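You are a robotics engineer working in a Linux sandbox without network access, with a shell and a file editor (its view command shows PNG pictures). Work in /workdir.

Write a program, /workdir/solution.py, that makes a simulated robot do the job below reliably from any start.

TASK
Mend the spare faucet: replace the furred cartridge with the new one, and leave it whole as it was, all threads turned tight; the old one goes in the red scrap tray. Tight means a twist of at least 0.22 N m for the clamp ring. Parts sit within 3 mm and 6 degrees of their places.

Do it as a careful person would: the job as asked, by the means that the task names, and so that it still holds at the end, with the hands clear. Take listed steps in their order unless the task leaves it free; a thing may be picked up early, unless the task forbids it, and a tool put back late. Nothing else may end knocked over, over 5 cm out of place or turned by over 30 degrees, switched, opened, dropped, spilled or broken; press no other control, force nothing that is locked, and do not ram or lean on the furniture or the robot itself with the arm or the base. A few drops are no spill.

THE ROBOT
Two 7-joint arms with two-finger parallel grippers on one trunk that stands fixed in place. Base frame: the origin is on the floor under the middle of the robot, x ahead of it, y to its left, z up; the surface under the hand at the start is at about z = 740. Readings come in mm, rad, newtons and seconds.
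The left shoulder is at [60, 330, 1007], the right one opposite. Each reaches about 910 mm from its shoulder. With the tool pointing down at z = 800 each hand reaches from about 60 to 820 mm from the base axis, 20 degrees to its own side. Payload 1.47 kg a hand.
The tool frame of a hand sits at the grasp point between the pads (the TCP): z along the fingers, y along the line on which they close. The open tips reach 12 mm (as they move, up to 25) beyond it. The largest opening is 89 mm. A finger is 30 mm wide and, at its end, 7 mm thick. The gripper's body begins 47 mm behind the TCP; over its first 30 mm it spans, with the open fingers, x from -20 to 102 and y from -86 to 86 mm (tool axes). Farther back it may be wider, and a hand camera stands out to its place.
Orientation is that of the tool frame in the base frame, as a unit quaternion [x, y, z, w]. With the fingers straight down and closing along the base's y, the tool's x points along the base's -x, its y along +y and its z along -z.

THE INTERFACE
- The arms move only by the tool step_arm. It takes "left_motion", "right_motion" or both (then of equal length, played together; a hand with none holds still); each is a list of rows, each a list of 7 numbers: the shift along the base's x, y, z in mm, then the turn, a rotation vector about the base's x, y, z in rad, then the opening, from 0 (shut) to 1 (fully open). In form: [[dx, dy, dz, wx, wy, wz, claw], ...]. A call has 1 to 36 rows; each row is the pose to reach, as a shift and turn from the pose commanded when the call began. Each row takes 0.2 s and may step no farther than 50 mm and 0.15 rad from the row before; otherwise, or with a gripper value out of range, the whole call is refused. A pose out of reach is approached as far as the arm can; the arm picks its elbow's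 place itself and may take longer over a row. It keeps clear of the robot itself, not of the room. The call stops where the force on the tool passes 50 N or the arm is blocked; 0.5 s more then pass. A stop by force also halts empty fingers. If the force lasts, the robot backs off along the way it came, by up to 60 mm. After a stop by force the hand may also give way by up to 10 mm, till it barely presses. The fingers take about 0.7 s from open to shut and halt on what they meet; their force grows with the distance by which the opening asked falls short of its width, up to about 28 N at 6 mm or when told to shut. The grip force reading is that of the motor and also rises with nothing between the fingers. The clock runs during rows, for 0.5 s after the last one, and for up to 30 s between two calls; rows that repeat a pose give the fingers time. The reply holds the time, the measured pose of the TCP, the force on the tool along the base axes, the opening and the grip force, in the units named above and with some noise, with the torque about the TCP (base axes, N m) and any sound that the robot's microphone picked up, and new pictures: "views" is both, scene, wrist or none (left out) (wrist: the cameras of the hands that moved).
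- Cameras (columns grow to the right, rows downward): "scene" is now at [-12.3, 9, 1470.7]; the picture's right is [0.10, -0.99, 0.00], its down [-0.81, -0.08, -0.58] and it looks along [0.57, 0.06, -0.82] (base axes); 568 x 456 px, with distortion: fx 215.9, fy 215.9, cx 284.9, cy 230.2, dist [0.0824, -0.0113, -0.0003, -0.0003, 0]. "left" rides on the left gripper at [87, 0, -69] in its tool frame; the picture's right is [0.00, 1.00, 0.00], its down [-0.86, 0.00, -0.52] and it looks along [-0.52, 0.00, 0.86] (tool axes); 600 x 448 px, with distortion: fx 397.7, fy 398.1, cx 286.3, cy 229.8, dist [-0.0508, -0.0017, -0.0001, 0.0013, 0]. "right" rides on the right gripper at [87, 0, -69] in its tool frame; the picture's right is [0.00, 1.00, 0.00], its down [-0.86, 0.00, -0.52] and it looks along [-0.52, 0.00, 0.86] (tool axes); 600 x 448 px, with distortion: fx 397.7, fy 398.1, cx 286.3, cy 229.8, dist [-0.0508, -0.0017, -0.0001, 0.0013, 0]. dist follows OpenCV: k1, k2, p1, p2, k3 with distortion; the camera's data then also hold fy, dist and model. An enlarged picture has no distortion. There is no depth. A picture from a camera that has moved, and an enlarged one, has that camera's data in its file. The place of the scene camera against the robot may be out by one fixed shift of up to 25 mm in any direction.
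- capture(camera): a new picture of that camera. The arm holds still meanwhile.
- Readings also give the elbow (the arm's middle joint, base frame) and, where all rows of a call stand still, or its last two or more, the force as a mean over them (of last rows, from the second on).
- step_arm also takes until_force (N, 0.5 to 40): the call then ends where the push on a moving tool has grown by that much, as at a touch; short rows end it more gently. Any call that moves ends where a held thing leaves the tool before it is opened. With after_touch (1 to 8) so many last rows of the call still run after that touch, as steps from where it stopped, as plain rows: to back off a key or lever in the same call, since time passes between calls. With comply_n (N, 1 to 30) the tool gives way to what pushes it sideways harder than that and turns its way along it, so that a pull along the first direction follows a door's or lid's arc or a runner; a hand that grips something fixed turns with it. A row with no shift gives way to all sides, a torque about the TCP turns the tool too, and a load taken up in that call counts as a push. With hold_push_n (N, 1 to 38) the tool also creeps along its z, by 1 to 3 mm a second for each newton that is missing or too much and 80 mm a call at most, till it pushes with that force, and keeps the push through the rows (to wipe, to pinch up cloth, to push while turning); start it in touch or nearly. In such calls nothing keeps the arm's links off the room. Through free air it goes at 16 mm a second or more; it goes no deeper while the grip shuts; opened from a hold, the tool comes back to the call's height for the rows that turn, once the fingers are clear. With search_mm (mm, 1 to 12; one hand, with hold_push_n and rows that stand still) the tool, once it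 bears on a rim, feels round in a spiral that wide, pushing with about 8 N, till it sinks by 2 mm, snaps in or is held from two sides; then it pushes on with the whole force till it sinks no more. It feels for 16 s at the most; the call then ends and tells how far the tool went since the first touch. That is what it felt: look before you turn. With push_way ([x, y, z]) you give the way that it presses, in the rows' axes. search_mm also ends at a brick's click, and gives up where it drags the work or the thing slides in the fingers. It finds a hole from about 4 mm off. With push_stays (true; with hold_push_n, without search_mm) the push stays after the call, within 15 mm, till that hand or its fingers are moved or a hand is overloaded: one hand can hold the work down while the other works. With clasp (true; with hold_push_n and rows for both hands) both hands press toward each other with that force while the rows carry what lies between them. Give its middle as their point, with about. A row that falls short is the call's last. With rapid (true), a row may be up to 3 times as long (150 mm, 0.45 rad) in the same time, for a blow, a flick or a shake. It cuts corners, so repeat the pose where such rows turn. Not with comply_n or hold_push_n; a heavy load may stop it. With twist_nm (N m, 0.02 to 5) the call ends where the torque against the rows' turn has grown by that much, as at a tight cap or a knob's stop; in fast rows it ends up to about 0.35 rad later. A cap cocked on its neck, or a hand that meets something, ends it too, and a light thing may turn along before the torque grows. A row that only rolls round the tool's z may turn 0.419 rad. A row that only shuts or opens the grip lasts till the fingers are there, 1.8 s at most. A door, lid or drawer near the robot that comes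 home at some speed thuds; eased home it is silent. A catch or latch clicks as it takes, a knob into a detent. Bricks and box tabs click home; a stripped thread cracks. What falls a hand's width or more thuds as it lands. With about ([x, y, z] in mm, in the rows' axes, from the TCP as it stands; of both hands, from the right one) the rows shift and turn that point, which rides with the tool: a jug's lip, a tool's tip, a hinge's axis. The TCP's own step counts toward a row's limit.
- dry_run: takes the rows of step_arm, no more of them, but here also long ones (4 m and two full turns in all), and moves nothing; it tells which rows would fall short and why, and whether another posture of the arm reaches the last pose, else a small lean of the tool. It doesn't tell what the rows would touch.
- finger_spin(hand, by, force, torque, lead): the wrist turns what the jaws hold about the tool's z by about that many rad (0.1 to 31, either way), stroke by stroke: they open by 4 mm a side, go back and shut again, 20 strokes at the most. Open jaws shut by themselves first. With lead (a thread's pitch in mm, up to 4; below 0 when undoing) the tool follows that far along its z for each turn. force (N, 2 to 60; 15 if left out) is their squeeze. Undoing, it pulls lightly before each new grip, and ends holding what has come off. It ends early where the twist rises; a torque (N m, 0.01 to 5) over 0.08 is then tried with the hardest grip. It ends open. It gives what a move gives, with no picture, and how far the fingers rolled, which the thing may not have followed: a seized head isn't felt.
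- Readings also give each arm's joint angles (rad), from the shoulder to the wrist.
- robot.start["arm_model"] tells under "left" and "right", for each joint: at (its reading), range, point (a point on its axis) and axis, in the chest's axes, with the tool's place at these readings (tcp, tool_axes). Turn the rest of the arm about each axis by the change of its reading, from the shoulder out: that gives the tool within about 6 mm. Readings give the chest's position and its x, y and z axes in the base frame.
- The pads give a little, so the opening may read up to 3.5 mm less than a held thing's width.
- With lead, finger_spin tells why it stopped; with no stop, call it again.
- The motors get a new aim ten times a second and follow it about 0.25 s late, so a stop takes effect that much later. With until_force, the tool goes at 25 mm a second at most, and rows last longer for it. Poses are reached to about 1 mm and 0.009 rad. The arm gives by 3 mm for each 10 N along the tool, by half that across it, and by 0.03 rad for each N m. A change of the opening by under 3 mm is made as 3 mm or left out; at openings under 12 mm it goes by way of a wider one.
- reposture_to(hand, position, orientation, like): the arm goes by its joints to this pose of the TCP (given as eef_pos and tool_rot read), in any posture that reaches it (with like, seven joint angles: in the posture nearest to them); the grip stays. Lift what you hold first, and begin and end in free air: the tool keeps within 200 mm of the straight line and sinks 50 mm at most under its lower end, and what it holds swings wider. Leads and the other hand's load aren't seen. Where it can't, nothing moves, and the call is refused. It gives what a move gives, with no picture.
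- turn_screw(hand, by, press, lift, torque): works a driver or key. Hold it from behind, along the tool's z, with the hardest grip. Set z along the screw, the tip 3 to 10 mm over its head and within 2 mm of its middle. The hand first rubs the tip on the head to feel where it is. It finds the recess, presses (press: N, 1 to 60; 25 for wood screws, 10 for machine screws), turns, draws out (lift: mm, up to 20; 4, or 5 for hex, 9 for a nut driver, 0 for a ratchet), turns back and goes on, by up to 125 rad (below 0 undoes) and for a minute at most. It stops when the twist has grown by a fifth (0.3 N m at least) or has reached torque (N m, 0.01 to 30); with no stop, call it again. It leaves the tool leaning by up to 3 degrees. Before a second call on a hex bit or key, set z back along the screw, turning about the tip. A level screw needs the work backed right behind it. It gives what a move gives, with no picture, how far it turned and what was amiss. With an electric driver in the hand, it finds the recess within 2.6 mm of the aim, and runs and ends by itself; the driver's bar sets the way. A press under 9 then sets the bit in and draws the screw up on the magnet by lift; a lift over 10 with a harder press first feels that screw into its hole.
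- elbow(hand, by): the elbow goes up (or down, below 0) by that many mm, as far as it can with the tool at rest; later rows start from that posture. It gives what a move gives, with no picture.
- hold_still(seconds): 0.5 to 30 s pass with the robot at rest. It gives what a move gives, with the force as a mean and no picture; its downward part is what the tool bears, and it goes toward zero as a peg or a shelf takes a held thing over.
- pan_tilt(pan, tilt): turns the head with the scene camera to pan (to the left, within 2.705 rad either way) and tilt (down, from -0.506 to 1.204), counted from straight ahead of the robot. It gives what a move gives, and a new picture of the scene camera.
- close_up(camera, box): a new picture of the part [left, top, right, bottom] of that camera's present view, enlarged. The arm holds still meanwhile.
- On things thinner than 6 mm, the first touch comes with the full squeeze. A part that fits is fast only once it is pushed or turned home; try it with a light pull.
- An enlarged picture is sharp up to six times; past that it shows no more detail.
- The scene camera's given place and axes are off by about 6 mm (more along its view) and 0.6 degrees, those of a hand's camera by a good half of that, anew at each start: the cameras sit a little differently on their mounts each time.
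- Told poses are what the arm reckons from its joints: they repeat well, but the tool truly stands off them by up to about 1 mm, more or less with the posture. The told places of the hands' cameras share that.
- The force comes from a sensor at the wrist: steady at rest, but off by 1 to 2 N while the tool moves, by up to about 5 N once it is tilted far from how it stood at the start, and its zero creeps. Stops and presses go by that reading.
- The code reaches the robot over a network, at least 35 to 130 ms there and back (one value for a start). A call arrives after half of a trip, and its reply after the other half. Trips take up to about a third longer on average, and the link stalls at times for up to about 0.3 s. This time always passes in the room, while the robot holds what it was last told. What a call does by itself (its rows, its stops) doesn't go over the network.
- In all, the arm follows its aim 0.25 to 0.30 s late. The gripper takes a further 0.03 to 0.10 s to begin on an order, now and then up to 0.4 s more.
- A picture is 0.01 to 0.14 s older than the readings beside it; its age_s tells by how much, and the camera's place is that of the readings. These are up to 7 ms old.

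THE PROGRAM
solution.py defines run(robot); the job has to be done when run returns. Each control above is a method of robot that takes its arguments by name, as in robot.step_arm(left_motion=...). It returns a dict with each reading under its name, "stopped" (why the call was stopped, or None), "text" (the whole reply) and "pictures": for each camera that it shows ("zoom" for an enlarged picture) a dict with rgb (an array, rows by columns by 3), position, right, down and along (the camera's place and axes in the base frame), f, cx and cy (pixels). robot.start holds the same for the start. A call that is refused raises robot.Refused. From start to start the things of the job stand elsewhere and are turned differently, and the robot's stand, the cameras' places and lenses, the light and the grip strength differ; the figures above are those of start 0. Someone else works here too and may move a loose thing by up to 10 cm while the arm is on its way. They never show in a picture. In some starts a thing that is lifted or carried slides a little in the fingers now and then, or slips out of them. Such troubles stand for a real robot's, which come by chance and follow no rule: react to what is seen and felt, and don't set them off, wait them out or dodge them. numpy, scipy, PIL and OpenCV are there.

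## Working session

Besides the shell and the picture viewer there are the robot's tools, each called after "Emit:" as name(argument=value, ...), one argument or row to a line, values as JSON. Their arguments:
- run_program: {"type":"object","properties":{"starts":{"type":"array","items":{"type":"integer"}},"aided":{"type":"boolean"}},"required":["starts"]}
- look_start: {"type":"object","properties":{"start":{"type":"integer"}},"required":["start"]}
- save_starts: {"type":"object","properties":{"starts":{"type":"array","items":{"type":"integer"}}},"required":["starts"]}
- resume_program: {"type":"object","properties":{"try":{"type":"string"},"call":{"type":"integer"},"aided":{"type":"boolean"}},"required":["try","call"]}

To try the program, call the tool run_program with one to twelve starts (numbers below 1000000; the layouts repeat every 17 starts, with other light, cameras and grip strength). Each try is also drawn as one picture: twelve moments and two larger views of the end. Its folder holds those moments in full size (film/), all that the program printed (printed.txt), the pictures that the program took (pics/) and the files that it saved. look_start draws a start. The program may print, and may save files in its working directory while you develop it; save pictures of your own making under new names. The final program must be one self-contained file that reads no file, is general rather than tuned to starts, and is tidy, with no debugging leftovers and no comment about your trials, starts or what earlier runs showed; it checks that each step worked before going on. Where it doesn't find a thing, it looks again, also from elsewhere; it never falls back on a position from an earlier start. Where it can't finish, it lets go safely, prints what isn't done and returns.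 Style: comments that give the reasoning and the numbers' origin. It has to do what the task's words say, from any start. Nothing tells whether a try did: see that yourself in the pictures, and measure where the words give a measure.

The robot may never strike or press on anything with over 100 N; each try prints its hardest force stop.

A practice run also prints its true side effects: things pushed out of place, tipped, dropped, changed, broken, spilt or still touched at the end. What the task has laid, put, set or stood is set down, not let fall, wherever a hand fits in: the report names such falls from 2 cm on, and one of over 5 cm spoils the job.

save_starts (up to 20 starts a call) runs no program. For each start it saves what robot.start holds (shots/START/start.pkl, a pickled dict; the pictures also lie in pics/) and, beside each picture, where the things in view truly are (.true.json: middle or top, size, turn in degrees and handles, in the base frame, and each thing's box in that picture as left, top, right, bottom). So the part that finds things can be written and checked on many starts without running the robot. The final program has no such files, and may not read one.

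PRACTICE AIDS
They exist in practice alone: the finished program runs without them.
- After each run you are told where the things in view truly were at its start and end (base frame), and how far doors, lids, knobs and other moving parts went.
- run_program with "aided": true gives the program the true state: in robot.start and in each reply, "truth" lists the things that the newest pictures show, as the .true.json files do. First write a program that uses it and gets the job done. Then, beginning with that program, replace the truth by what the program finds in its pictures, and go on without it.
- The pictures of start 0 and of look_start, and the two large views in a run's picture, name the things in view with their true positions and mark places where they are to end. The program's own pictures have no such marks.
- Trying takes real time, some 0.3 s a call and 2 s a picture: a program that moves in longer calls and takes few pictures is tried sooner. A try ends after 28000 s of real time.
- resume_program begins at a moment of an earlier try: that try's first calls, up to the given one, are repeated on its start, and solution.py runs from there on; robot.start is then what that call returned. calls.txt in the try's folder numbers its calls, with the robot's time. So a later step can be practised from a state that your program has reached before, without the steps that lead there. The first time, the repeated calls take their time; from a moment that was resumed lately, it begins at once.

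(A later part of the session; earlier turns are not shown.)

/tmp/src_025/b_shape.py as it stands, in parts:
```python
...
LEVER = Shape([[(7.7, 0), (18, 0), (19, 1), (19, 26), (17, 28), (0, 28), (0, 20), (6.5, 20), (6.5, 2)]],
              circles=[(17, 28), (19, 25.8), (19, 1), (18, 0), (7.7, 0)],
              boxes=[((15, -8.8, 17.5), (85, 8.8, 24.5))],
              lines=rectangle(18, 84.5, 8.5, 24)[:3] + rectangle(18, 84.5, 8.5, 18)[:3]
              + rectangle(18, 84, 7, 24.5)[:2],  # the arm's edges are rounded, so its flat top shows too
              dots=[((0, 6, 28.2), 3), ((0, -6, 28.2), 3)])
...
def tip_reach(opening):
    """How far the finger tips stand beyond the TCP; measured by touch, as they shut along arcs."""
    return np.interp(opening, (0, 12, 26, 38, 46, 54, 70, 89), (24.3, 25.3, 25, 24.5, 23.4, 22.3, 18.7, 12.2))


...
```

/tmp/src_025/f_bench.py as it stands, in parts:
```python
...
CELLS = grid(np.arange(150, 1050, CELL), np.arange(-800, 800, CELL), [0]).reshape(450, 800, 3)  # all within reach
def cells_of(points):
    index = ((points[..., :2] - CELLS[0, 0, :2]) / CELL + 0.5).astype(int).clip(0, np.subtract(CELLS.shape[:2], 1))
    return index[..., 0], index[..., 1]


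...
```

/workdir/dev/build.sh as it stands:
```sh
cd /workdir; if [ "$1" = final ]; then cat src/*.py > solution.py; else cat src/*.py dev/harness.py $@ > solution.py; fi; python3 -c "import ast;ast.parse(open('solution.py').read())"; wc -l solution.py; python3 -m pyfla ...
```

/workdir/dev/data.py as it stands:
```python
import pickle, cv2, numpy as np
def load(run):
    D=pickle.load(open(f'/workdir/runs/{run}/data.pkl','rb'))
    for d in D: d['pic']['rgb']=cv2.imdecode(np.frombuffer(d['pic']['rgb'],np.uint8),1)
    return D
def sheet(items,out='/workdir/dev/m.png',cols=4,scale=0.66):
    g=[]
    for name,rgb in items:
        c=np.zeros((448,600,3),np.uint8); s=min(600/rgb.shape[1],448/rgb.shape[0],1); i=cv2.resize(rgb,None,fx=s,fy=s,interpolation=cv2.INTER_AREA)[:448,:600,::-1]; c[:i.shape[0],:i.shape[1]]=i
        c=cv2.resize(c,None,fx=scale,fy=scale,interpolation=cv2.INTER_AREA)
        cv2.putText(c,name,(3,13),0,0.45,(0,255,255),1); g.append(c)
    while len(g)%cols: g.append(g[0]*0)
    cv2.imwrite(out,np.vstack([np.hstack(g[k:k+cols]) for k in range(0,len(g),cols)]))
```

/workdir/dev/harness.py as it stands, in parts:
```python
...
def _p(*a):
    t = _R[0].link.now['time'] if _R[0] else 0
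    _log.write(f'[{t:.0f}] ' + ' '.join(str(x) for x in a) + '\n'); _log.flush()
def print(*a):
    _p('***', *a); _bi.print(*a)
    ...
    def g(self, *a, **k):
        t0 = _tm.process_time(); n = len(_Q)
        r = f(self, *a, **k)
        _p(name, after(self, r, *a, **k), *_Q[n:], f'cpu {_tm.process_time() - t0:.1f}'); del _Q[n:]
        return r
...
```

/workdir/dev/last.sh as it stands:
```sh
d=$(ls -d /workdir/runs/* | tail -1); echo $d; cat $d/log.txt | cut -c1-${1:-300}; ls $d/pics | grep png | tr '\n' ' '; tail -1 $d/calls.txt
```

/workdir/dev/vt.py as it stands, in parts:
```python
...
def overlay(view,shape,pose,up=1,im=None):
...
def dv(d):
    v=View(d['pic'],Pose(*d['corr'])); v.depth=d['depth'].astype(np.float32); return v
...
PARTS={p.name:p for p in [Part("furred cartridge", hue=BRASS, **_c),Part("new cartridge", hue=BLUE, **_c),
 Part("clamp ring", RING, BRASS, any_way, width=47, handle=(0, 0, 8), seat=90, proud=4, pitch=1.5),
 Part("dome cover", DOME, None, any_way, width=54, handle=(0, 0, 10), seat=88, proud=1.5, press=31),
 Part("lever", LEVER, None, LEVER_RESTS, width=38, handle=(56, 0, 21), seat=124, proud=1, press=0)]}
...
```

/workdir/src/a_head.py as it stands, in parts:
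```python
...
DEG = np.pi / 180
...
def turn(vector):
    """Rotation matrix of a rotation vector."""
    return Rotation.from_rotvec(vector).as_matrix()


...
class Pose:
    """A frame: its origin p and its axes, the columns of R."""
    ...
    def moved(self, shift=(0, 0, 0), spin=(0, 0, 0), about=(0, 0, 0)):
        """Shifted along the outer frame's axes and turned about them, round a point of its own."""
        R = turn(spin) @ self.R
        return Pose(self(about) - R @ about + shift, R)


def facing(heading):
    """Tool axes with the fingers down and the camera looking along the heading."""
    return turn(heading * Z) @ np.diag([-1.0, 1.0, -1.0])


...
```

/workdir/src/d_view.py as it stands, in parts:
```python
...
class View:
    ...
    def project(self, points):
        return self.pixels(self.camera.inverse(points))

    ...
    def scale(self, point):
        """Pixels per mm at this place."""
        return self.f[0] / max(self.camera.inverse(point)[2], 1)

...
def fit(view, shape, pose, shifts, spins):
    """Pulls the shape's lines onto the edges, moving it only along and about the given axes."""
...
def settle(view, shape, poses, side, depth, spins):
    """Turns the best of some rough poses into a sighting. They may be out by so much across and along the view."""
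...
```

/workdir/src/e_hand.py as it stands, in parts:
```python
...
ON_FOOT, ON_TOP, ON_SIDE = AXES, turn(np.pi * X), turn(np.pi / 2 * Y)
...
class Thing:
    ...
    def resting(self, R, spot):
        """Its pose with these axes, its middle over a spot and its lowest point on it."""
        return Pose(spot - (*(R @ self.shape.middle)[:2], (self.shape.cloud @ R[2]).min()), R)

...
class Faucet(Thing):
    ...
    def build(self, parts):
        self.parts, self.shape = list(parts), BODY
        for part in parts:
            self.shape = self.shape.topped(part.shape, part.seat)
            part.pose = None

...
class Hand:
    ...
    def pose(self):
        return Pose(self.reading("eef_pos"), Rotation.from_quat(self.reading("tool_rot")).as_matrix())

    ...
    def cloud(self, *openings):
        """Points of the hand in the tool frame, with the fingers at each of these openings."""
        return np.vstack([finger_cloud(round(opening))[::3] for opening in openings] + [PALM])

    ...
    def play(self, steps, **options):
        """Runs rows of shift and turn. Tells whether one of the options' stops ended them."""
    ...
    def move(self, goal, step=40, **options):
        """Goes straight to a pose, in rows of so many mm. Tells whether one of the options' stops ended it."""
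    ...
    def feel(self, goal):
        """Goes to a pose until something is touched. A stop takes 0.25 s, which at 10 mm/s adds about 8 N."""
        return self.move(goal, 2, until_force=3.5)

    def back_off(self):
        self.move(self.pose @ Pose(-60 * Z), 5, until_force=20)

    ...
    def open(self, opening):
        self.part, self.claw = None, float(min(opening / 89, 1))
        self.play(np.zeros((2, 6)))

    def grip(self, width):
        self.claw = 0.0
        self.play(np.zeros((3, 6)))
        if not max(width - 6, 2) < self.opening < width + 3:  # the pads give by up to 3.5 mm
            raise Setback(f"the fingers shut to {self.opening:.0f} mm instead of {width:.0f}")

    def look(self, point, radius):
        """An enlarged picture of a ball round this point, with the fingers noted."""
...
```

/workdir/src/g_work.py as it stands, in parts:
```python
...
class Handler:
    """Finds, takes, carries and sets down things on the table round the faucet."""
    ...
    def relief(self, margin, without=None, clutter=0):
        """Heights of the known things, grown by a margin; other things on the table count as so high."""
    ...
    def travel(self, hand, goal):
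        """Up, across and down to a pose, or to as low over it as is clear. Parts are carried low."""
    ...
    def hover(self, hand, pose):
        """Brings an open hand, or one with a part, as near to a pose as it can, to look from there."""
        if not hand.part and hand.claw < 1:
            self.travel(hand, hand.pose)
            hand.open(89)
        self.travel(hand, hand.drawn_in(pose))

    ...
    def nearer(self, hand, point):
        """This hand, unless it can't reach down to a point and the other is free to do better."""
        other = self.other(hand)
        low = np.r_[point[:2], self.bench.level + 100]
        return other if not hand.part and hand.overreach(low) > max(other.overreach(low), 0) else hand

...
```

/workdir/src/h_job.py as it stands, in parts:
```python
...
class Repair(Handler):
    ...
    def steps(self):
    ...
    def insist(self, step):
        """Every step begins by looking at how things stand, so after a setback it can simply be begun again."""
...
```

```bash
cd /workdir; tail -n +12 runs/031_start2/log.txt | cut -c1-210 | awk '!/search .* False/ || (++n%6==0)'; echo ======; tail -n +18 runs/031_start3/log.txt | cut -c1-200
```

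```text
[99] grip right lever at [631.4 -59.2 891. ] hd -91 lean 0 w 37.6 spare 22 cpu 0.0
[101]     step_arm ['heard: pop']
[111] *** Setback: the lever slipped out of the fingers
[135] confirm faucet True [631.8 -59.3 740.8] err [ 1.2 -0.3  0.8] tilt 0.0/0 yaw 0.0 q [0.4 0.6 0.1] 0.64/789 cpu 0.4
[138] search lever at [531.   89.7] 0 True err [0.6 0.4 0.8] tilt 0.5/0 yaw -0.1 0.73/419 cpu 6.7
[146] confirm lever True [529.2 127.4 740.3] err [0.5 0.5 0.2] tilt 0.3/0 yaw 0.4 q [0.7 0.7 0.1] 0.79/423 cpu 0.2
[155] grip right lever at [528.8 127.1 767.1] hd -94 lean 0 w 37.6 spare 22 cpu 0.0
[161] *** Setback: INJECTED drop of the lever at [528.7 127.  840.1]
[182] confirm faucet True [631.7 -59.4 740.7] err [ 1.1 -0.4  0.7] tilt 0.0/0 yaw 0.0 q [ 0.6  0.6 -0.2] 0.65/798 cpu 0.4
[240] search lever at [600. 100.] 0 False  cpu 3.7
[285] search lever at [450. 250.] 0 True err [1.1 0.5 3.5] tilt 88.8/89 yaw 0.4 0.54/388 cpu 6.0
[295] confirm lever False   q [0.7 1.1 0.2] 0.30/342!c0.02 cpu 0.2
[316] search lever at [ 600. -200.] 0 False  0.26/303!c0.05 cpu 5.8
[374] search lever at [ 600. -350.] 0 False  0.26/321!c0.00 cpu 5.8
[424] search lever at [ 450. -500.] 0 False  0.27/311!c0.00 0.21/303!c0.00 0.17/281!c0.00 cpu 5.8
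[439] *** Setback: the lever is nowhere to be seen
[459] confirm faucet True [631.7 -59.4 740.6] err [ 1.1 -0.4  0.6] tilt 0.0/0 yaw 0.0 q [ 0.5  0.6 -0. ] 0.65/790 cpu 0.3
[465] search lever at [559.1 211.5] 0 True err [-0.8 -3.3 -4.3] tilt 94.5/89 yaw 0.4 0.48/274 cpu 3.9
[478] confirm lever False   q [0.7 1.  0.2] 0.38/369 cpu 0.1
[524] search lever at [ 507.4 -121.6] 0 False  0.36/242!c0.03 0.12/329!c0.00 cpu 4.2
[587] search lever at [750. 250.] 3 False  cpu 3.2
[666] search lever at [450. 550.] 3 True err [-92.4 426.7  26. ] tilt 89.4/89 yaw 13.0 0.24/326!c0.00 0.48/236 cpu 4.7
[678] confirm lever False   q [ 0.2 -0.7 -0.5] 0.04/247!c0.00 cpu 0.1
[687] search lever at [ 600. -200.] 3 False  0.28/384!c0.01 cpu 5.0
[733] search lever at [ 600. -500.] 3 False  0.18/462!c0.00 0.15/366!c0.00 cpu 5.1
[756] *** Setback: the lever is nowhere to be seen
[780] confirm faucet True [631.3 -58.9 740.2] err [0.6 0.1 0.2] tilt 0.0/0 yaw -0.1 q [0.3 0.6 0.2] 0.64/789 cpu 0.4
[815] search lever at [558.2 191.8] 0 True err [-2.3 -0.3  6.8] tilt 92.0/89 yaw 2.3 0.43/298 cpu 5.0
[830] confirm lever False   q [0.7 1.1 0.4] 0.60/357 0.32/341!c0.02 cpu 0.3
[834] search lever at [779.3 -95.3] 0 False  cpu 4.7
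[864] search lever at [450. 250.] 0 True err [0.9 0.5 4.7] tilt 89.2/89 yaw 0.2 0.55/377 cpu 4.8
[872] confirm lever True [538.4 182.9 760.7] err [1.3 0.9 3.7] tilt 89.2/89 yaw 0.2 q [0.6 1.1 0.6] 0.51/347 cpu 0.1
[890] grip left lever at [570.8 232.  774.3] hd 77 lean 0 w 8.0 spare 22 cpu 0.1
[892] *** Setback: the lever slipped out of the fingers
[911] confirm faucet True [631.9 -59.3 740.5] err [ 1.3 -0.3  0.5] tilt 0.0/0 yaw -0.0 q [0.1 0.6 0.5] 0.66/798 cpu 0.3
[962] search lever at [779.4 -95.6] 0 False  0.27/290!c0.10 cpu 4.5
[1030] search lever at [600. 400.] 3 False  0.17/309!c0.07 cpu 3.9
[1111] search lever at [600. 550.] 3 False  cpu 4.3
[1161] search lever at [ 450. -350.] 3 False  0.28/304!c0.00 0.24/284!c0.00 cpu 5.0
[1189] search lever at [ 600. -650.] 3 True err [  94.5 -892.    15.1] tilt 77.7/89 yaw 9.4 0.43/289 cpu 4.7
[1200] confirm lever False   q [-1.   1.1  0.9] 0.19/400!c0.00 cpu 0.1
[1208] *** Setback: the lever is nowhere to be seen
[1234] confirm faucet True [631.8 -59.5 740.8] err [ 1.2 -0.5  0.8] tilt 0.0/0 yaw 0.0 q [0.4 0.6 0.1] 0.64/786 cpu 0.3
[1250] search lever at [ 654.5 -675. ] 3 False  0.37/240!c0.10 0.41/237!c0.20 cpu 6.2
[1308] search lever at [ 450. -650.] 0 False  0.25/309!c0.00 0.16/219!c0.00 0.20/282!c0.00 cpu 5.9
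[1350] search lever at [ 750. -200.] 0 False  cpu 3.6
[1393] search lever at [600. 250.] 0 False  0.20/305!c0.40 cpu 3.8
[1437] search lever at [600. 550.] 0 False  0.21/292!c0.00 0.13/305!c0.00 0.18/265!c0.00 cpu 6.1
[1445] *** Setback: the lever is nowhere to be seen
[1456] *** Not done: take off the lever; take off the dome cover; take off the clamp ring; take off the furred cartridge; put the furred cartridge in the scrap tray; fit the new cartridge; fit the clamp ring; f
[1456] END cpu 614.447220983
======
[146] grip right dome cover at [578.4 -15.4 853.4] hd -90 lean 0 w 53.6 spare 22 cpu 0.1
[148]     step_arm ['heard: pop']
[151]     step_arm ['heard: thud']
[153] *** Setback: INJECTED drop of the dome cover at [565.9  46.8 928.9]
[173] confirm faucet True [578.4 -14.8 740.1] err [-0.1  0.7  0.1] tilt 0.0/0 yaw 0.1 q [0.4 0.5 0.2] 0.63/838 cpu 0.3
[176] search dome cover at [565.7  47.1] 0 True err [-0.   0.3  1.3] tilt 179.7/180 0.88/415 cpu 5.8
[183] confirm dome cover True [596.1  80.  771.7] err [0.1 0.1 1.2] tilt 179.7/180 q [0.5 0.9 0.2] 0.86/415 cpu 0.1
[192] grip right dome cover at [595.9  79.9 775.8] hd -90 lean 0 w 54.5 spare 22 cpu 0.1
[198] measure dome cover True tcp-in-part [ 0.2 -0.  -4.1] lean 179.6 err [-0.8  0.5  0.2] tilt 179.5/179 0.76/386 0.76/386 cpu 0.2
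[208] set_down right at [550.7 150.2 806.1] cpu 0.3
[215] confirm faucet True [578.6 -15.2 740.1] err [0.2 0.2 0.1] tilt 0.0/0 yaw 0.1 q [0.4 0.5 0.2] 0.65/838 cpu 0.4
[216] confirm clamp ring True [577.8 -14.3 830.9] err [-0.1  0.6  0.9] tilt 1.0/0 q [0.4 0.5 0.2] 0.65/151 cpu 0.1
[224] grip right clamp ring at [578.1 -14.7 855.9] hd -90 lean 0 w 46.8 spare 22 cpu 0.1
[275] unscrew [578.2 -14.2 869. ] cpu 0.1
[279] *** Setback: INJECTED drop of the clamp ring at [578.3 -13.3 908.3]
[304] confirm faucet True [578.3 -14.8 740.2] err [-0.2  0.6  0.2] tilt 0.0/0 yaw 0.2 q [0.4 0.5 0.1] 0.45/917 cpu 0.4
[306] search clamp ring at [578.4 -13.4] 0 True err [0.2 1.1 2.4] tilt 0.5/0 0.70/164 cpu 4.7
[313] confirm clamp ring True [578.2 -13.9 836.3] err [0.1 1.  2.3] tilt 0.7/0 q [0.4 0.5 0.1] 0.65/168 cpu 0.1
[320] grip right clamp ring at [578.3 -13.9 861.7] hd -105 lean 0 w 47.2 spare 22 cpu 0.1
[335] unscrew [578.5 -13.6 871.1] cpu 0.0
[340] *** Setback: INJECTED drop of the clamp ring at [579.2 -14.  929.5]
[360] confirm faucet True [577.1 -14.9 740.1] err [0.3 0.7 0.1] tilt 0.0/0 yaw 0.1 q [0.1 0.5 0.6] 0.47/929 cpu 0.4
[362] search clamp ring at [579.2 -14.1] 0 True err [0.2 1.  2.4] tilt 0.1/0 0.69/163 cpu 4.2
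[367] confirm clamp ring True [577.2 -14.1 836.5] err [0.1 0.9 2.5] tilt 0.4/0 q [0.1 0.6 0.5] 0.63/163 cpu 0.1
[375] grip right clamp ring at [577.  -14.5 861.6] hd -60 lean 0 w 46.0 spare 22 cpu 0.1
[391] unscrew [576.2 -14.1 871.4] cpu 0.0
[404] measure clamp ring True tcp-in-part [-0.7  0.4 28.3] lean 0.6 err [-0.2 -0.5  1. ] tilt 0.2/0 0.68/240 0.68/240 cpu 0.2
[412] set_down right at [ 440.3 -170.   799.3] cpu 0.3
[418] confirm faucet True [575.5 -14.8 740.4] err [0.4 0.9 0.4] tilt 0.0/0 yaw 0.3 q [-0.   0.6  0.8] 0.70/917 cpu 0.4
[419] confirm furred cartridge True [575.9 -14.8 805.8] err [-0.2 -0.1 -0.2] tilt 0.4/0 q [-0.   0.6  0.8] 0.75/242 cpu 0.1
[425] grip right furred cartridge at [576.  -14.7 868.6] hd -90 lean 0 w 24.4 spare 22 cpu 0.1
[430] *** Setback: INJECTED drop of the furred cartridge at [576.1 -14.7 914.6]
[455] confirm faucet True [575.6 -15.3 740.2] err [0.4 0.3 0.2] tilt 0.0/0 yaw 0.1 q [0.4 0.5 0.2] 0.66/734 cpu 0.2
[456] search furred cartridge at [575.8 -15.1] 0 True err [ 0.3 -0.1 -0.1] tilt 0.6/0 0.71/252 cpu 4.7
[462] confirm furred cartridge True [576.2 -14.8 806.1] err [ 0.1 -0.1  0.1] tilt 0.4/0 q [0.4 0.5 0.2] 0.75/248 cpu 0.1
[467] grip right furred cartridge at [576.9 -15.3 869.2] hd -90 lean 0 w 24.4 spare 22 cpu 0.1
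[472]     step_arm ['heard: thud']
[474] *** Setback: INJECTED drop of the furred cartridge at [521.4  72.5 923.2]
[496] confirm faucet True [575.6 -15.  740.3] err [0.4 0.6 0.3] tilt 0.0/0 yaw 0.1 q [0.5 0.5 0.1] 0.77/733 cpu 0.2
[500] search furred cartridge at [520.6  72.6] 0 True err [0.8 0.8 0.8] tilt 87.7/90 0.47/206 cpu 3.8
[507] confirm furred cartridge True [493.4  87.4 757.9] err [-0.1  0.  -0.2] tilt 90.1/90 q [0.7 0.5 0.1] 0.59/176 cpu 0.1
[507] *** Setback: there is no room for the fingers at the furred cartridge
[530] confirm furred cartridge True [493.   91.4 763.2] err [-0.1  3.7  4.4] tilt 91.1/90 q [0.6 0.5 0.1] 0.55/186 0.53/186 cpu 0.2
[530] *** Setback: there is no room for the fingers at the furred cartridge
[551] confirm furred cartridge True [493.3  90.6 761.6] err [0.  3.1 3.4] tilt 90.3/90 q [0.6 0.5 0.2] 0.53/183 cpu 0.1
[551] *** Setback: there is no room for the fingers at the furred cartridge
[572] confirm furred cartridge True [493.   91.2 762.4] err [-0.1  3.6  3.9] tilt 90.8/90 q [0.6 0.5 0.2] 0.54/183 cpu 0.1
[572] *** Setback: there is no room for the fingers at the furred cartridge
[594] confirm furred cartridge True [493.1  90.8 761.9] err [-0.1  3.3  3.6] tilt 90.4/90 q [0.6 0.5 0.2] 0.53/180 cpu 0.1
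[594] *** Setback: there is no room for the fingers at the furred cartridge
[604] *** Not done: take off the furred cartridge; put the furred cartridge in the scrap tray; fit the new cartridge; fit the clamp ring; fit the dome cover; fit the lever; see that the furred cartrid
[604] END cpu 73.212225159
```

```bash
cd /workdir; cat > dev/t24.py <<'E'
exec(open('/workdir/dev/vt.py').read())
import sys
run=sys.argv[1]; ts=[float(a) for a in sys.argv[2:]]
D=load(run); items=[]
for t in ts:
    d=min(D,key=lambda d:abs(d['t']-t)); v=dv(d); part=PARTS.get(d['name'])
    im=(255*(v.rgb/255.)**0.7).astype(np.uint8); items.append((f"{d['tag']} {d['name']} {d['t']:.0f}",im))
    if part and d['prior']:
        s=settle(v,part.shape,[Pose(*d['prior'])],8,6,AXES)
        items.append((f"q {s.quality:.2f}/{s.count}",overlay(v,part.shape,s.pose)))
        print(d['t'],s.pose.p,s.pose.R[2],'low',s.pose(part.shape.cloud)[:,2].min(),[ (k,x) for k,x in d['truth'].items() if d['name'] in k])
sheet(items,scale=0.66)
E
python3 dev/t24.py 031_start2 295 478 830 872
```

```text
294.6 [538.5  180.38 755.03] [-0.09  1.    0.03] low 736.0725433393976 [('faucet lever', {'name': 'faucet lever', 'centre': [558.0, 211.0, 755.0], 'size': [104.0, 38.0, 28.0], 'yaw': 77.0, 'tilt': 89, 'foot_top_z': [730.0, 780.0]})]
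477.9 [540.96 178.05 751.4 ] [-0.27  0.96 -0.07] low 717.9541803138227 [('faucet lever', {'name': 'faucet lever', 'centre': [558.0, 211.0, 755.0], 'size': [104.0, 38.0, 28.0], 'yaw': 77.0, 'tilt': 89, 'foot_top_z': [730.0, 780.0]})]
829.5 [538.07 182.4  760.21] [-0.06  1.    0.02] low 741.2465644641208 [('faucet lever', {'name': 'faucet lever', 'centre': [558.0, 211.0, 755.0], 'size': [104.0, 38.0, 28.0], 'yaw': 77.0, 'tilt': 89, 'foot_top_z': [730.0, 780.0]})]
872.1 [538.38 182.86 760.66] [-0.07  1.    0.01] low 741.6917396153849 [('faucet lever', {'name': 'faucet lever', 'centre': [558.0, 211.0, 755.0], 'size': [104.0, 38.0, 28.0], 'yaw': 77.0, 'tilt': 89, 'foot_top_z': [730.0, 780.0]})]
```

View /workdir/dev/m.png

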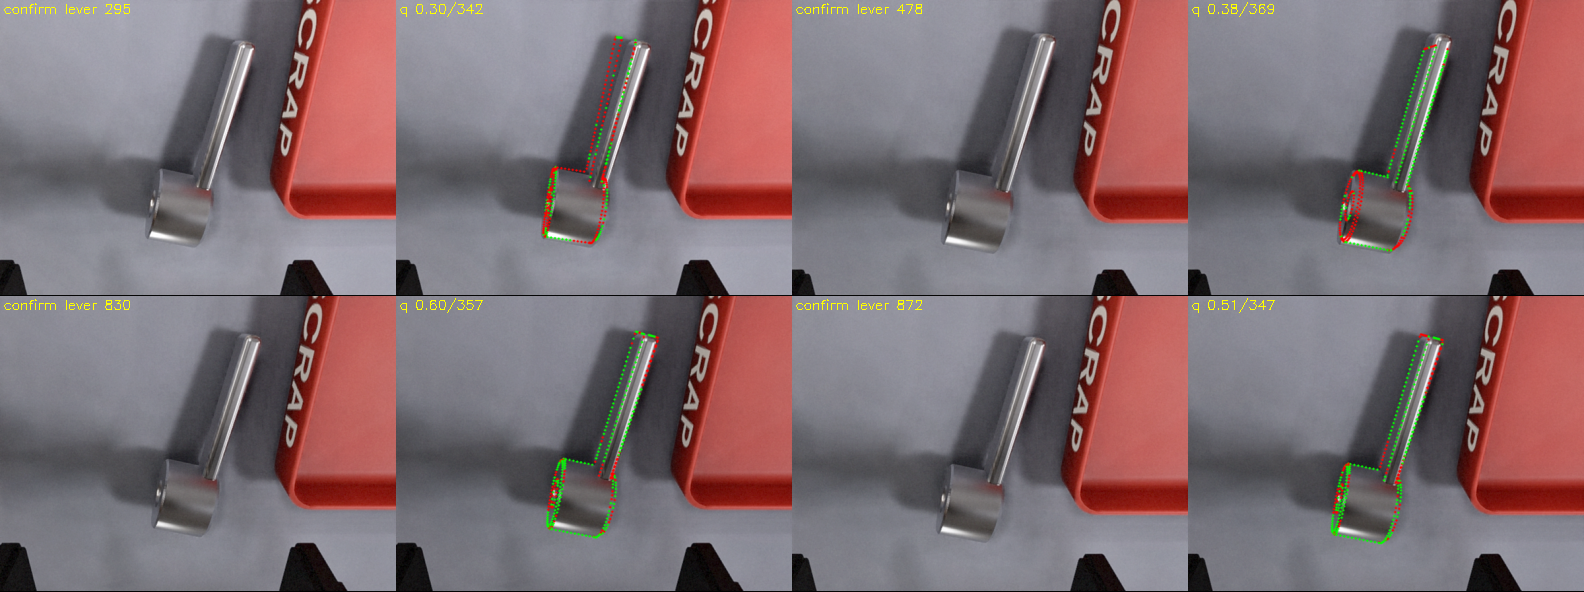

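```bash
cd /workdir; cat > dev/t25.py <<'E'
exec(open('/workdir/dev/vt.py').read())
D=load('031_start2'); ims=[]
R=turn(77*DEG*Z)@turn(6.4*DEG*Y)@turn(89*DEG*X)
P=Pose(np.array([558,211,755.])-R@LEVER.middle,R)
for t in (295,872):
    d=min(D,key=lambda d:abs(d['t']-t)); v=dv(d); print(d['side'],v.camera.p,P.p,P(LEVER.cloud)[:,2].min(), v.scale(P.p))
    s=fit(v,LEVER,P,AXES,AXES); print(s.pose.p-P.p,s.pose.R[2],s.quality)
    s2=fit(v,LEVER,P,AXES[:2],[Z]); print(s2.pose.p-P.p,s2.pose.R[2],s2.quality)
    c=v.project(P(LEVER.middle)).astype(int)
    for im in (cv2.resize((255*(v.rgb/255.)**0.75).astype(np.uint8),None,fx=2.5,fy=2.5,interpolation=cv2.INTER_CUBIC),overlay(v,LEVER,P,2.5)):
        x,y=(c*2.5).astype(int); ims.append(im[max(y-420,0):max(y-420,0)+860,x-200:x+230,::-1])
cv2.imwrite('dev/m.png',np.hstack(ims))
E
python3 dev/t25.py
```

```text
right [537.69 279.83 916.69] [536.98 182.17 758.44] 739.4563304422036 2.844728538331723
[ 1.41 -0.03  0.51] [-0.17  0.98  0.09] 0.3843300289611832
[ 1.31 -0.78  0.  ] [-0.11  0.99  0.02] 0.3966366502403936
right [537.82 280.79 918.42] [536.98 182.17 758.44] 739.4563304422036 2.833301080425933
[1.52 0.71 1.28] [-0.15  0.98  0.09] 0.4235043605465829
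[ 1.39 -0.59  0.  ] [-0.11  0.99  0.02] 0.3633598416348656
```

View /workdir/dev/m.png

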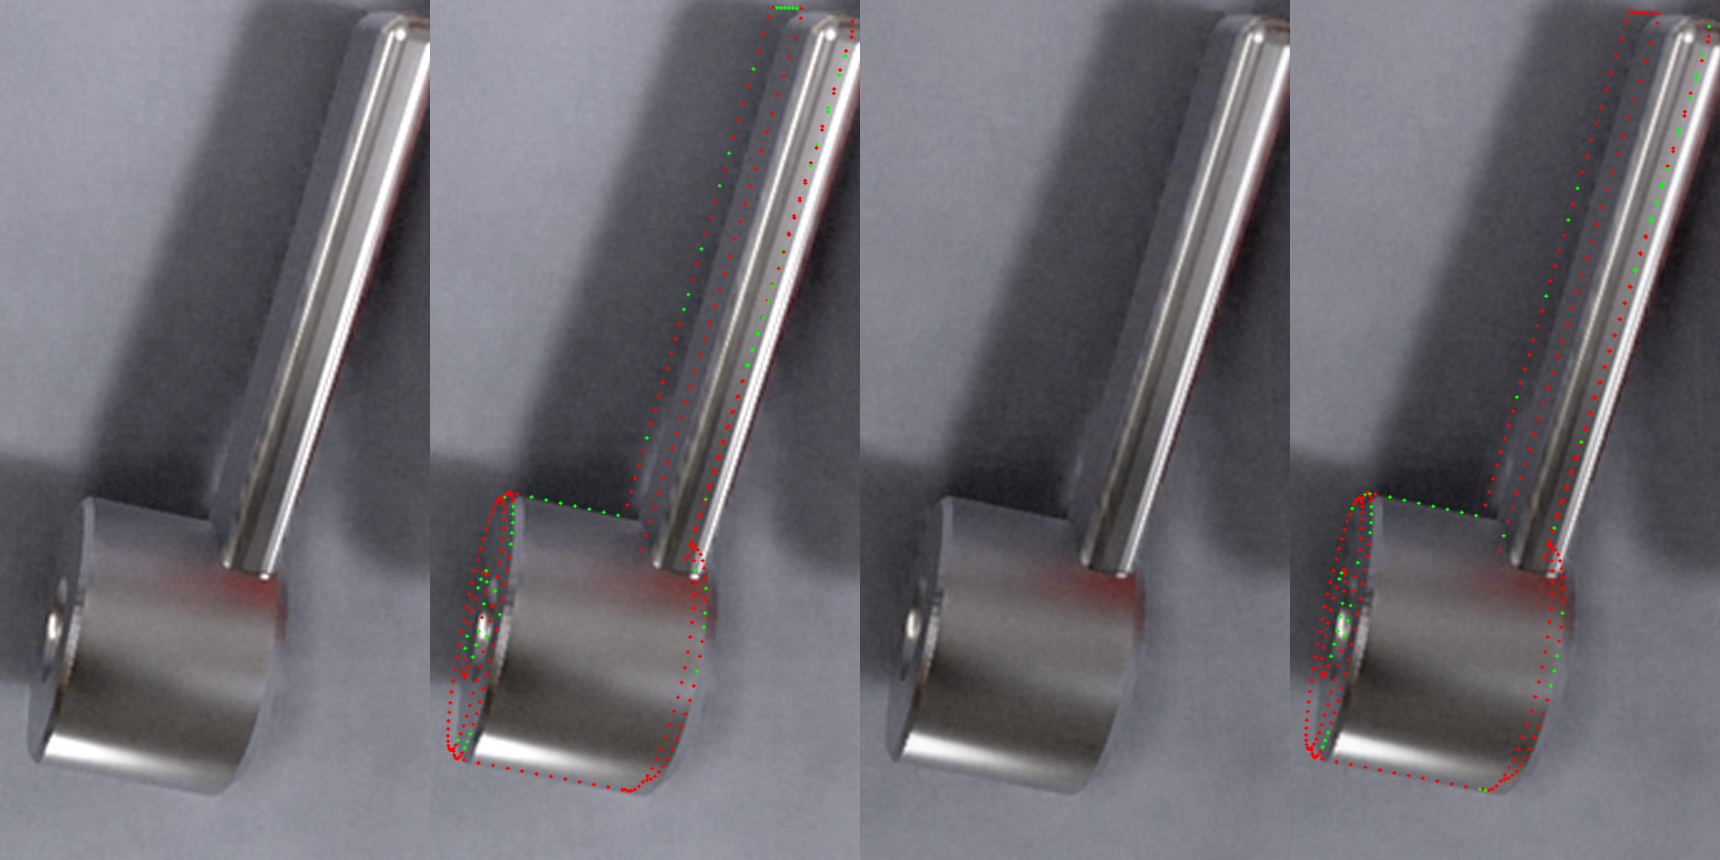

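```bash
cd /workdir; cat >> dev/harness.py <<'E'


# ---- state at each setback, for resume_program
import os as _os
_S = []
def _pp(p): return p and (p.p, p.R)
def _state(j, step):
    return dict(t=j.link.now['time'], step=step, start=_T0[0], level=j.bench.level, shift=j.bench.shift, first=j.bench.first, free=j.bench.free, table=j.bench.table,
                parts=[p.name for p in j.faucet.parts], things={t.name: (_pp(t.pose), t.spot) for t in j.things}, setbacks=j.setbacks,
                hands={h.side: (_pp(h.correction), h.doubt, h.claw, h.spare, h.part and h.part.name, _pp(h.held)) for h in j.hands})
_T0 = [None]; _STEP = [0]
_insist = Repair.insist
def _ins(self, step):
    if _T0[0] is None: _T0[0] = {k: v for k, v in self.link.robot.start.items() if k != 'truth'}
    r = _insist(self, step); _STEP[0] += 1
    return r
Repair.insist = _ins
_print = print
def print(*a):
    _print(*a)
    if a[0] == 'Setback:':
        _S.append(_state(_R[0], _STEP[0])); _pk.dump(_S, open('state.pkl', 'wb'))
        _SAME.append(str(a[1]))
        if 'nowhere' in _SAME[-1] or _SAME[-3:] == [_SAME[-1]] * 3 and 'INJ' not in _SAME[-1]: raise KeyError('dev stop')
_SAME = []
def _restore(robot, run, t):
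    s = min(_pk.load(open(f'/workdir/runs/{run}/state.pkl', 'rb')), key=lambda s: abs(s['t'] - t))
    class Fake: start = s['start']
    j = Repair(Fake); j.link.robot, j.link.now = robot, robot.start; _T0[0] = s['start']; _STEP[0] = s['step']
    N = {t.name: t for t in j.things}; P = lambda p: p and Pose(*p)
    j.faucet.build([N[n] for n in s['parts']])
    for n, (p, spot) in s['things'].items(): N[n].pose, N[n].spot = P(p), spot
    for h in j.hands:
        c, h.doubt, h.claw, h.spare, n, held = s['hands'][h.side]; h.correction, h.part, h.held = P(c), n and N[n], P(held)
    b = j.bench; b.level, b.shift, b.first, b.free, b.table = (s[k] for k in ('level', 'shift', 'first', 'free', 'table'))
    return j, s
def _go_on(j, s, count=99):
    j.insist(j.regroup); _STEP[0] = s['step']
    for name, step in j.steps()[s['step']:s['step'] + count]:
        if not j.insist(step): return _p('FAILED', name)
_lookouts = Handler.lookouts
def _lo(self, thing):
    import itertools
    return itertools.islice(_lookouts(self, thing), 9)
Handler.lookouts = _lo
E
cat > dev/mkstate.py <<'E'
exec(open('/workdir/dev/vt.py').read())
import sys
def mk(run,start,t,step,things,level=740.3):
    D=load(run); S=pickle.load(open(f'/workdir/shots/{start}/start.pkl','rb'))
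    d=[d for d in D if d['t']<t][-1]
    corr={x['side']:x['corr'] for x in D if x['t']>90}
    T={'faucet':(d['faucet'],d['faucet'][0])}
    for n in things:
        e=[x for x in D if x['name']==n[0] and x['tag']=='confirm' and x['t']<t]
        T[n[0]]=((np.array(n[1],float),n[2]),np.array(n[1],float)) if len(n)>1 else (e[-1]['prior'],e[-1]['point'])
    z=np.zeros(CELLS.shape[:2],bool)
    s=dict(t=t,step=step,start=S,level=level,shift=np.zeros(3),first=None,free=z,table=z,parts=d['parts'],things=T,setbacks=0,
      hands={k:(corr.get(k,(np.zeros(3),AXES)),0,1.0,22,None,None) for k in ('left','right')})
    pickle.dump([s],open(f'/workdir/runs/{run}/state.pkl','wb')); print(corr.keys())
mk('031_start2',2,872,2,[('new cartridge',),('lever',)])
mk('031_start3',3,507,5,[('new cartridge',),('furred cartridge',),('clamp ring',(441,-170,740),AXES),('dome cover',(551,150,771),ON_TOP),('lever',(452+33*np.cos(70*DEG),112+33*np.sin(70*DEG),740),turn(-110*DEG*Z))])
E
python3 dev/mkstate.py; head -14 runs/031_start2/log.txt | cut -c1-170;  grep -E " (87[0-9]|88[0-9]|89[0-4])\.[0-9] s" runs/031_start2/calls.txt | tr '\n' ';'; grep -E " (50[0-9])\.[0-9] s" runs/031_start3/calls.txt | tr '\n' ';'
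```

```text
dict_keys(['right', 'left'])
dict_keys(['right'])
[19] search faucet at [614. -72.] 0 True err [ 1.4 -3.7 -8. ] tilt 0.0/0 yaw -0.3 0.57/1111 cpu 3.9
[25] confirm faucet True [632.2 -62.6 732.8] err [ 1.4 -3.6 -7.2] tilt 0.0/0 yaw -0.3 q [0.4 0.6 0.1] 0.49/951 cpu 0.6
[35] touch_table 740.26 at [500.1  60.8 764.5] F [-0.1, 0.2, 0.2] cpu 0.0
[50] calibrate_right [-1.3  0.1 -8.6] 0.74/417 0.82/421 0.75/368 0.67/419 cpu 0.9
[57] confirm faucet True [631.8 -59.3 740.8] err [ 1.2 -0.3  0.8] tilt 0.0/0 yaw 0.1 q [0.3 0.6 0.2] 0.70/886 0.71/905 cpu 1.1
[67] calibrate_left [3.7 1.  3.4] 0.72/376 cpu 0.3
[79] confirm faucet True [631.4 -59.5 740.3] err [ 0.9 -0.5  0.3] tilt 0.0/0 yaw 0.1 q [0.3 0.6 0.2] 0.70/903 cpu 0.4
[82] search new cartridge at [ 616.  -353.9] 0 True err [ 0.4 -0.1  1.8] tilt 0.7/0 0.65/294 cpu 3.1
[87] confirm new cartridge True [ 593.1 -342.6  745.1] err [ 0.1 -0.3  1.1] tilt 0.5/0 q [-0.1  0.3  0. ] 0.68/296 cpu 0.1
[91] confirm faucet True [631.6 -58.7 740.6] err [1.1 0.3 0.6] tilt 0.0/0 yaw 0.1 q [0.3 0.6 0.2] 0.72/896 cpu 0.6
[93] confirm lever True [631.7 -59.2 864.8] err [ 1.2 -0.2  0.8] tilt 0.1/0 yaw 0.2 q [0.3 0.5 0.2] 0.81/418 cpu 0.2
[99] grip right lever at [631.4 -59.2 891. ] hd -91 lean 0 w 37.6 spare 22 cpu 0.0
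[101]     step_arm ['heard: pop']
[111] *** Setback: the lever slipped out of the fingers
370 870.5 s step_arm;371 872.1 s step_arm;372 872.1 s close_up;373 873.9 s step_arm;374 878.8 s step_arm;375 881.4 s step_arm;376 883.2 s step_arm;377 885.0 s step_arm;378 888.4 s step_arm;379 889.9 s step_arm;380 891.9 s step_arm;381 894.4 s hold_still;257 503.5 s close_up;258 505.6 s step_arm;259 507.3 s step_arm;260 507.4 s close_up;
```

```bash
cd /workdir; cat > dev/x3.py <<'E'


def true_lever(j, hand):
    hand.look(j.lever.spot, 80); t = _T['faucet lever']
    R = turn(t['yaw'] * DEG * Z) @ turn(6.4 * DEG * Y) @ turn(89 * DEG * X)
    return t, Pose(np.array(t['centre']) - R @ LEVER.middle, R)
def experiment(robot):
    j, s = _restore(robot, '031_start2', 872)
    j.bench.look(); h = j.left
    for x, low in ((56, 9), (56, 1.5), (44, 1.5)):
        j.hover(h, Pose(j.lever.spot + 100 * Z, facing(h.usual)))
        t, P = true_lever(j, h); j.lever.pose = P; _p(t)
        p = P((x, 0, 21)); g = Pose((*p[:2], 740 + low + tip_reach(7)), facing(P.yaw))
        j.travel(h, g); h.open(30); h.feel(g); h.claw = 0.0; h.play(np.zeros((4, 6)))
        _p('grip', x, low, h.pose.p, h.opening)
        try:
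            for k in range(6):
                h.move(h.pose.moved(6 * Z), 3); r = j.link('hold_still', seconds=0.5); h.look(P(LEVER.middle), 80)
                _p(h.pose.p, h.opening, r['left_mean force'], r['left_torque'], _T['faucet lever']['centre'], _T['faucet lever']['foot_top_z'])
            h.feel(g.moved(-2 * Z))
        except Setback as e: _p(e)
        h.open(30); h.back_off()
E
bash dev/build.sh dev/x3.py
```

```text
1591 solution.py
```

Emit:
resume_program(
  try="031_start2",
  call=372,
  aided=true,
)

```text
start 2: the program ran to its end; ended at 985 s after 89 calls; force stops 0; side effects: none; picture: runs/032_start2/film.png
truly, at the start (base frame, mm): spare faucet middle [630.0, -94.0, 790.0], turned -91.0 degrees; new cartridge middle [593.0, -342.0, 783.0], turned -105.0 degrees; dome cover middle [631.0, -59.0, 844.0], turned -91.0 degrees; faucet lever middle [630.0, -92.0, 878.0], turned -91.0 degrees; scrap tray top [681.0, 249.0, 744.0], turned -90.0 degrees
truly, at the end (base frame, mm): spare faucet middle [630.0, -94.0, 790.0], turned -91.0 degrees; new cartridge middle [593.0, -342.0, 783.0], turned -105.0 degrees; dome cover middle [631.0, -59.0, 844.0], turned -91.0 degrees; faucet lever middle [558.0, 218.0, 755.0], turned 77.0 degrees; furred cartridge middle [631.0, -59.0, 845.0], turned -91.0 degrees; scrap tray top [681.0, 249.0, 744.0], turned -90.0 degrees; red scrap tray middle [681.0, 249.0, 755.0], turned -90.0 degrees; faucet leaflet middle [941.0, -3.0, 873.0], turned -97.0 degrees; white parts tray middle [592.0, -383.0, 747.0], turned -105.0 degrees
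```

```bash
cd /workdir; bash dev/last.sh 200 | grep -v png
```

```text
/workdir/runs/032_start2
[886] {'name': 'faucet lever', 'centre': [558.0, 211.0, 755.0], 'size': [104.0, 38.0, 28.0], 'yaw': 77.0, 'tilt': 89, 'foot_top_z': [730.0, 780.0]}
[893] grip 56 9 [570.5 232.  773.6] 8.0
[896] [570.3 232.  780.1] 8.0 [-0.05, 0.14, -0.48] [-0.02, -0.01, 0.0] [557.0, 211.0, 761.0] [736.0, 786.0]
[898] [570.1 232.  786.1] 8.0 [-0.14, 0.18, -0.51] [-0.01, -0.02, 0.0] [557.0, 211.0, 767.0] [742.0, 792.0]
[900] [570.  231.9 791.6] 8.0 [-0.01, -0.01, 0.11] [0.0, 0.01, 0.01] [557.0, 212.0, 762.0] [739.0, 786.0]
[903] [569.7 232.  797.7] 8.0 [-0.05, 0.08, -0.7] [0.0, -0.02, 0.0] [557.0, 212.0, 768.0] [745.0, 792.0]
[905] [570.7 231.9 803.7] 8.0 [-0.02, 0.19, -0.72] [0.0, -0.02, 0.01] [558.0, 212.0, 775.0] [751.0, 798.0]
[907] [570.  232.3 809.9] 8.0 [0.17, 0.05, -0.55] [0.01, 0.03, -0.01] [557.0, 212.0, 781.0] [757.0, 804.0]
[918] {'name': 'faucet lever', 'centre': [559.0, 217.0, 755.0], 'size': [104.0, 38.0, 28.0], 'yaw': 77.0, 'tilt': 89, 'foot_top_z': [730.0, 780.0]}
[927] grip 56 1.5 [570.8 237.1 765.7] 8.0
[929] [570.6 237.1 771.8] 8.0 [0.14, -0.05, -0.65] [0.02, 0.03, 0.0] [558.0, 217.0, 761.0] [736.0, 786.0]
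[931] [570.8 237.  777.9] 8.0 [-0.01, 0.13, -0.49] [0.01, -0.01, 0.0] [558.0, 217.0, 767.0] [742.0, 792.0]
[934] [570.5 236.9 783.5] 8.0 [0.01, -0.04, -0.51] [0.02, 0.01, 0.0] [558.0, 217.0, 773.0] [748.0, 798.0]
[936] [570.4 237.2 789.5] 8.0 [0.01, -0.01, -0.65] [0.0, -0.01, 0.0] [558.0, 217.0, 779.0] [754.0, 804.0]
[938] [571.2 236.9 795.1] 8.0 [0.03, -0.02, -0.61] [0.02, 0.0, -0.01] [558.0, 217.0, 785.0] [760.0, 810.0]
[941] [571.1 237.1 801.4] 8.0 [0.02, 0.1, -0.59] [0.01, 0.0, 0.0] [558.0, 217.0, 791.0] [766.0, 816.0]
[953] {'name': 'faucet lever', 'centre': [558.0, 218.0, 755.0], 'size': [104.0, 38.0, 28.0], 'yaw': 77.0, 'tilt': 89, 'foot_top_z': [730.0, 780.0]}
[962] grip 44 1.5 [567.3 226.5 766.9] 8.0
[964] [566.9 226.8 772.7] 8.0 [0.04, -0.01, -0.7] [0.01, -0.01, 0.0] [557.0, 218.0, 761.0] [736.0, 786.0]
[966] [567.2 226.8 778.6] 8.0 [0.02, 0.12, -0.8] [-0.01, -0.02, 0.0] [557.0, 218.0, 767.0] [742.0, 791.0]
[969] [567.4 227.  785. ] 8.0 [0.08, 0.05, -0.68] [0.0, 0.02, 0.0] [557.0, 218.0, 773.0] [748.0, 798.0]
[971] [567. 227. 790.] 8.0 [0.08, -0.04, -0.7] [0.01, 0.01, -0.01] [557.0, 218.0, 778.0] [753.0, 803.0]
[973] [566.9 227.1 796.6] 8.0 [0.0, -0.05, -0.61] [0.01, 0.0, 0.0] [557.0, 218.0, 785.0] [760.0, 809.0]
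[976] [567.3 227.1 802.2] 8.0 [-0.08, -0.15, -0.69] [0.02, -0.02, 0.0] [557.0, 218.0, 790.0] [766.0, 815.0]
[985] END cpu 1.954159347
```

```bash
cd /workdir; cat runs/02[3-5]*/log.txt | grep "insert" | awk '{$1="";print}' | sed 's/cpu.*//' | sort | awk '{k=$2; z=$NF; gsub(/]/,"",z); a[k]=a[k]" "z} END{for(k in a) print k, a[k]}'
cat > dev/t26.py <<'E'
exec(open('/workdir/dev/vt.py').read())
import sys,collections
class Rb: start=pickle.load(open('/workdir/shots/3/start.pkl','rb'))
j=Repair(Rb); g=np.random.default_rng(0)
j.faucet.pose=Pose((578,-15,740),turn(-81*DEG*Z)); j.tray.pose=Pose((573,315,740),turn(-83*DEG*Z))
park={j.lever:Pose((463,143,740),turn(-100*DEG*Z)),j.dome:Pose((551,150,740)),j.ring:Pose((441,-170,740))}
class Done(Exception): pass
def tr(hand,pose): raise Done()
j.travel=tr
order=[j.old,j.ring,j.dome,j.lever]
for k,part in enumerate(order):
    j.faucet.build(order[:k])
    for p in park: p.pose=park[p] if p not in order[:k+1] else None
    j.old.pose=None; rel=j.relief(0,without=part)
    for ri,rest in enumerate(part.rests):
        n=ok=0; bad=[]
        while n<60:
            # near the faucet, a parked part or the tray
            c=[j.faucet.pose.p,j.faucet.pose.p,(500,100,740),j.tray.pose.p][n%4]+np.r_[g.normal(0,60,2),0]
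            R=turn(g.uniform(0,7)*Z)@rest; P=part.resting(R,c); cl=P(part.shape.cloud[::5]); h=rel[cells_of(cl)]
            sup=np.median(h)
            if sup>753 or (h>sup+1).any() or (h<sup-1).mean()>0.3: continue
            n+=1; part.pose=P.moved((sup-740)*Z)
            try: j.grip(j.nearer(j.right,c),part)
            except Done: ok+=1
            except Setback: bad.append((n-1)%4)
        print(part.name,ri,f'{ok}/{n}',dict(collections.Counter(bad)))
E
time python3 dev/t26.py
```

```text
new   -0.4 0.1 -1.4 -0.7 0.3 1.2 1.3 
lever  2.1 0.7 1.1 1.1 1.7 1.4 1.5 1.9  2.2 1.2 1.7 0.6 1.8 1.1  2.8 0.5 2.4 0.6 1.7 1.9 1.8 2.2 2.2 2.6
dome  1.9 1.3 1.3 1.9  2.6   2.4 1.9 1.6   2.3  1.9  2.3 2.9 1.7 1.9 1.4 1.6
clamp   4.4 7.3  5.1 4.4 6.6 4.2 4.8
furred cartridge 0 60/60 {}
furred cartridge 1 38/60 {0: 8, 1: 6, 2: 4, 3: 4}
clamp ring 0 57/60 {3: 1, 2: 1, 0: 1}
clamp ring 1 58/60 {1: 1, 0: 1}
clamp ring 2 46/60 {1: 6, 0: 6, 3: 1, 2: 1}
dome cover 0 56/60 {0: 2, 1: 2}
dome cover 1 60/60 {}
dome cover 2 49/60 {3: 1, 0: 6, 1: 3, 2: 1}
lever 0 55/60 {1: 3, 0: 2}
lever 1 48/60 {0: 4, 1: 7, 3: 1}
lever 2 50/60 {1: 2, 0: 6, 3: 1, 2: 1}
lever 3 49/60 {1: 4, 3: 1, 0: 5, 2: 1}
real	0m18.431s
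user	0m18.453s
sys	0m0.083s
```

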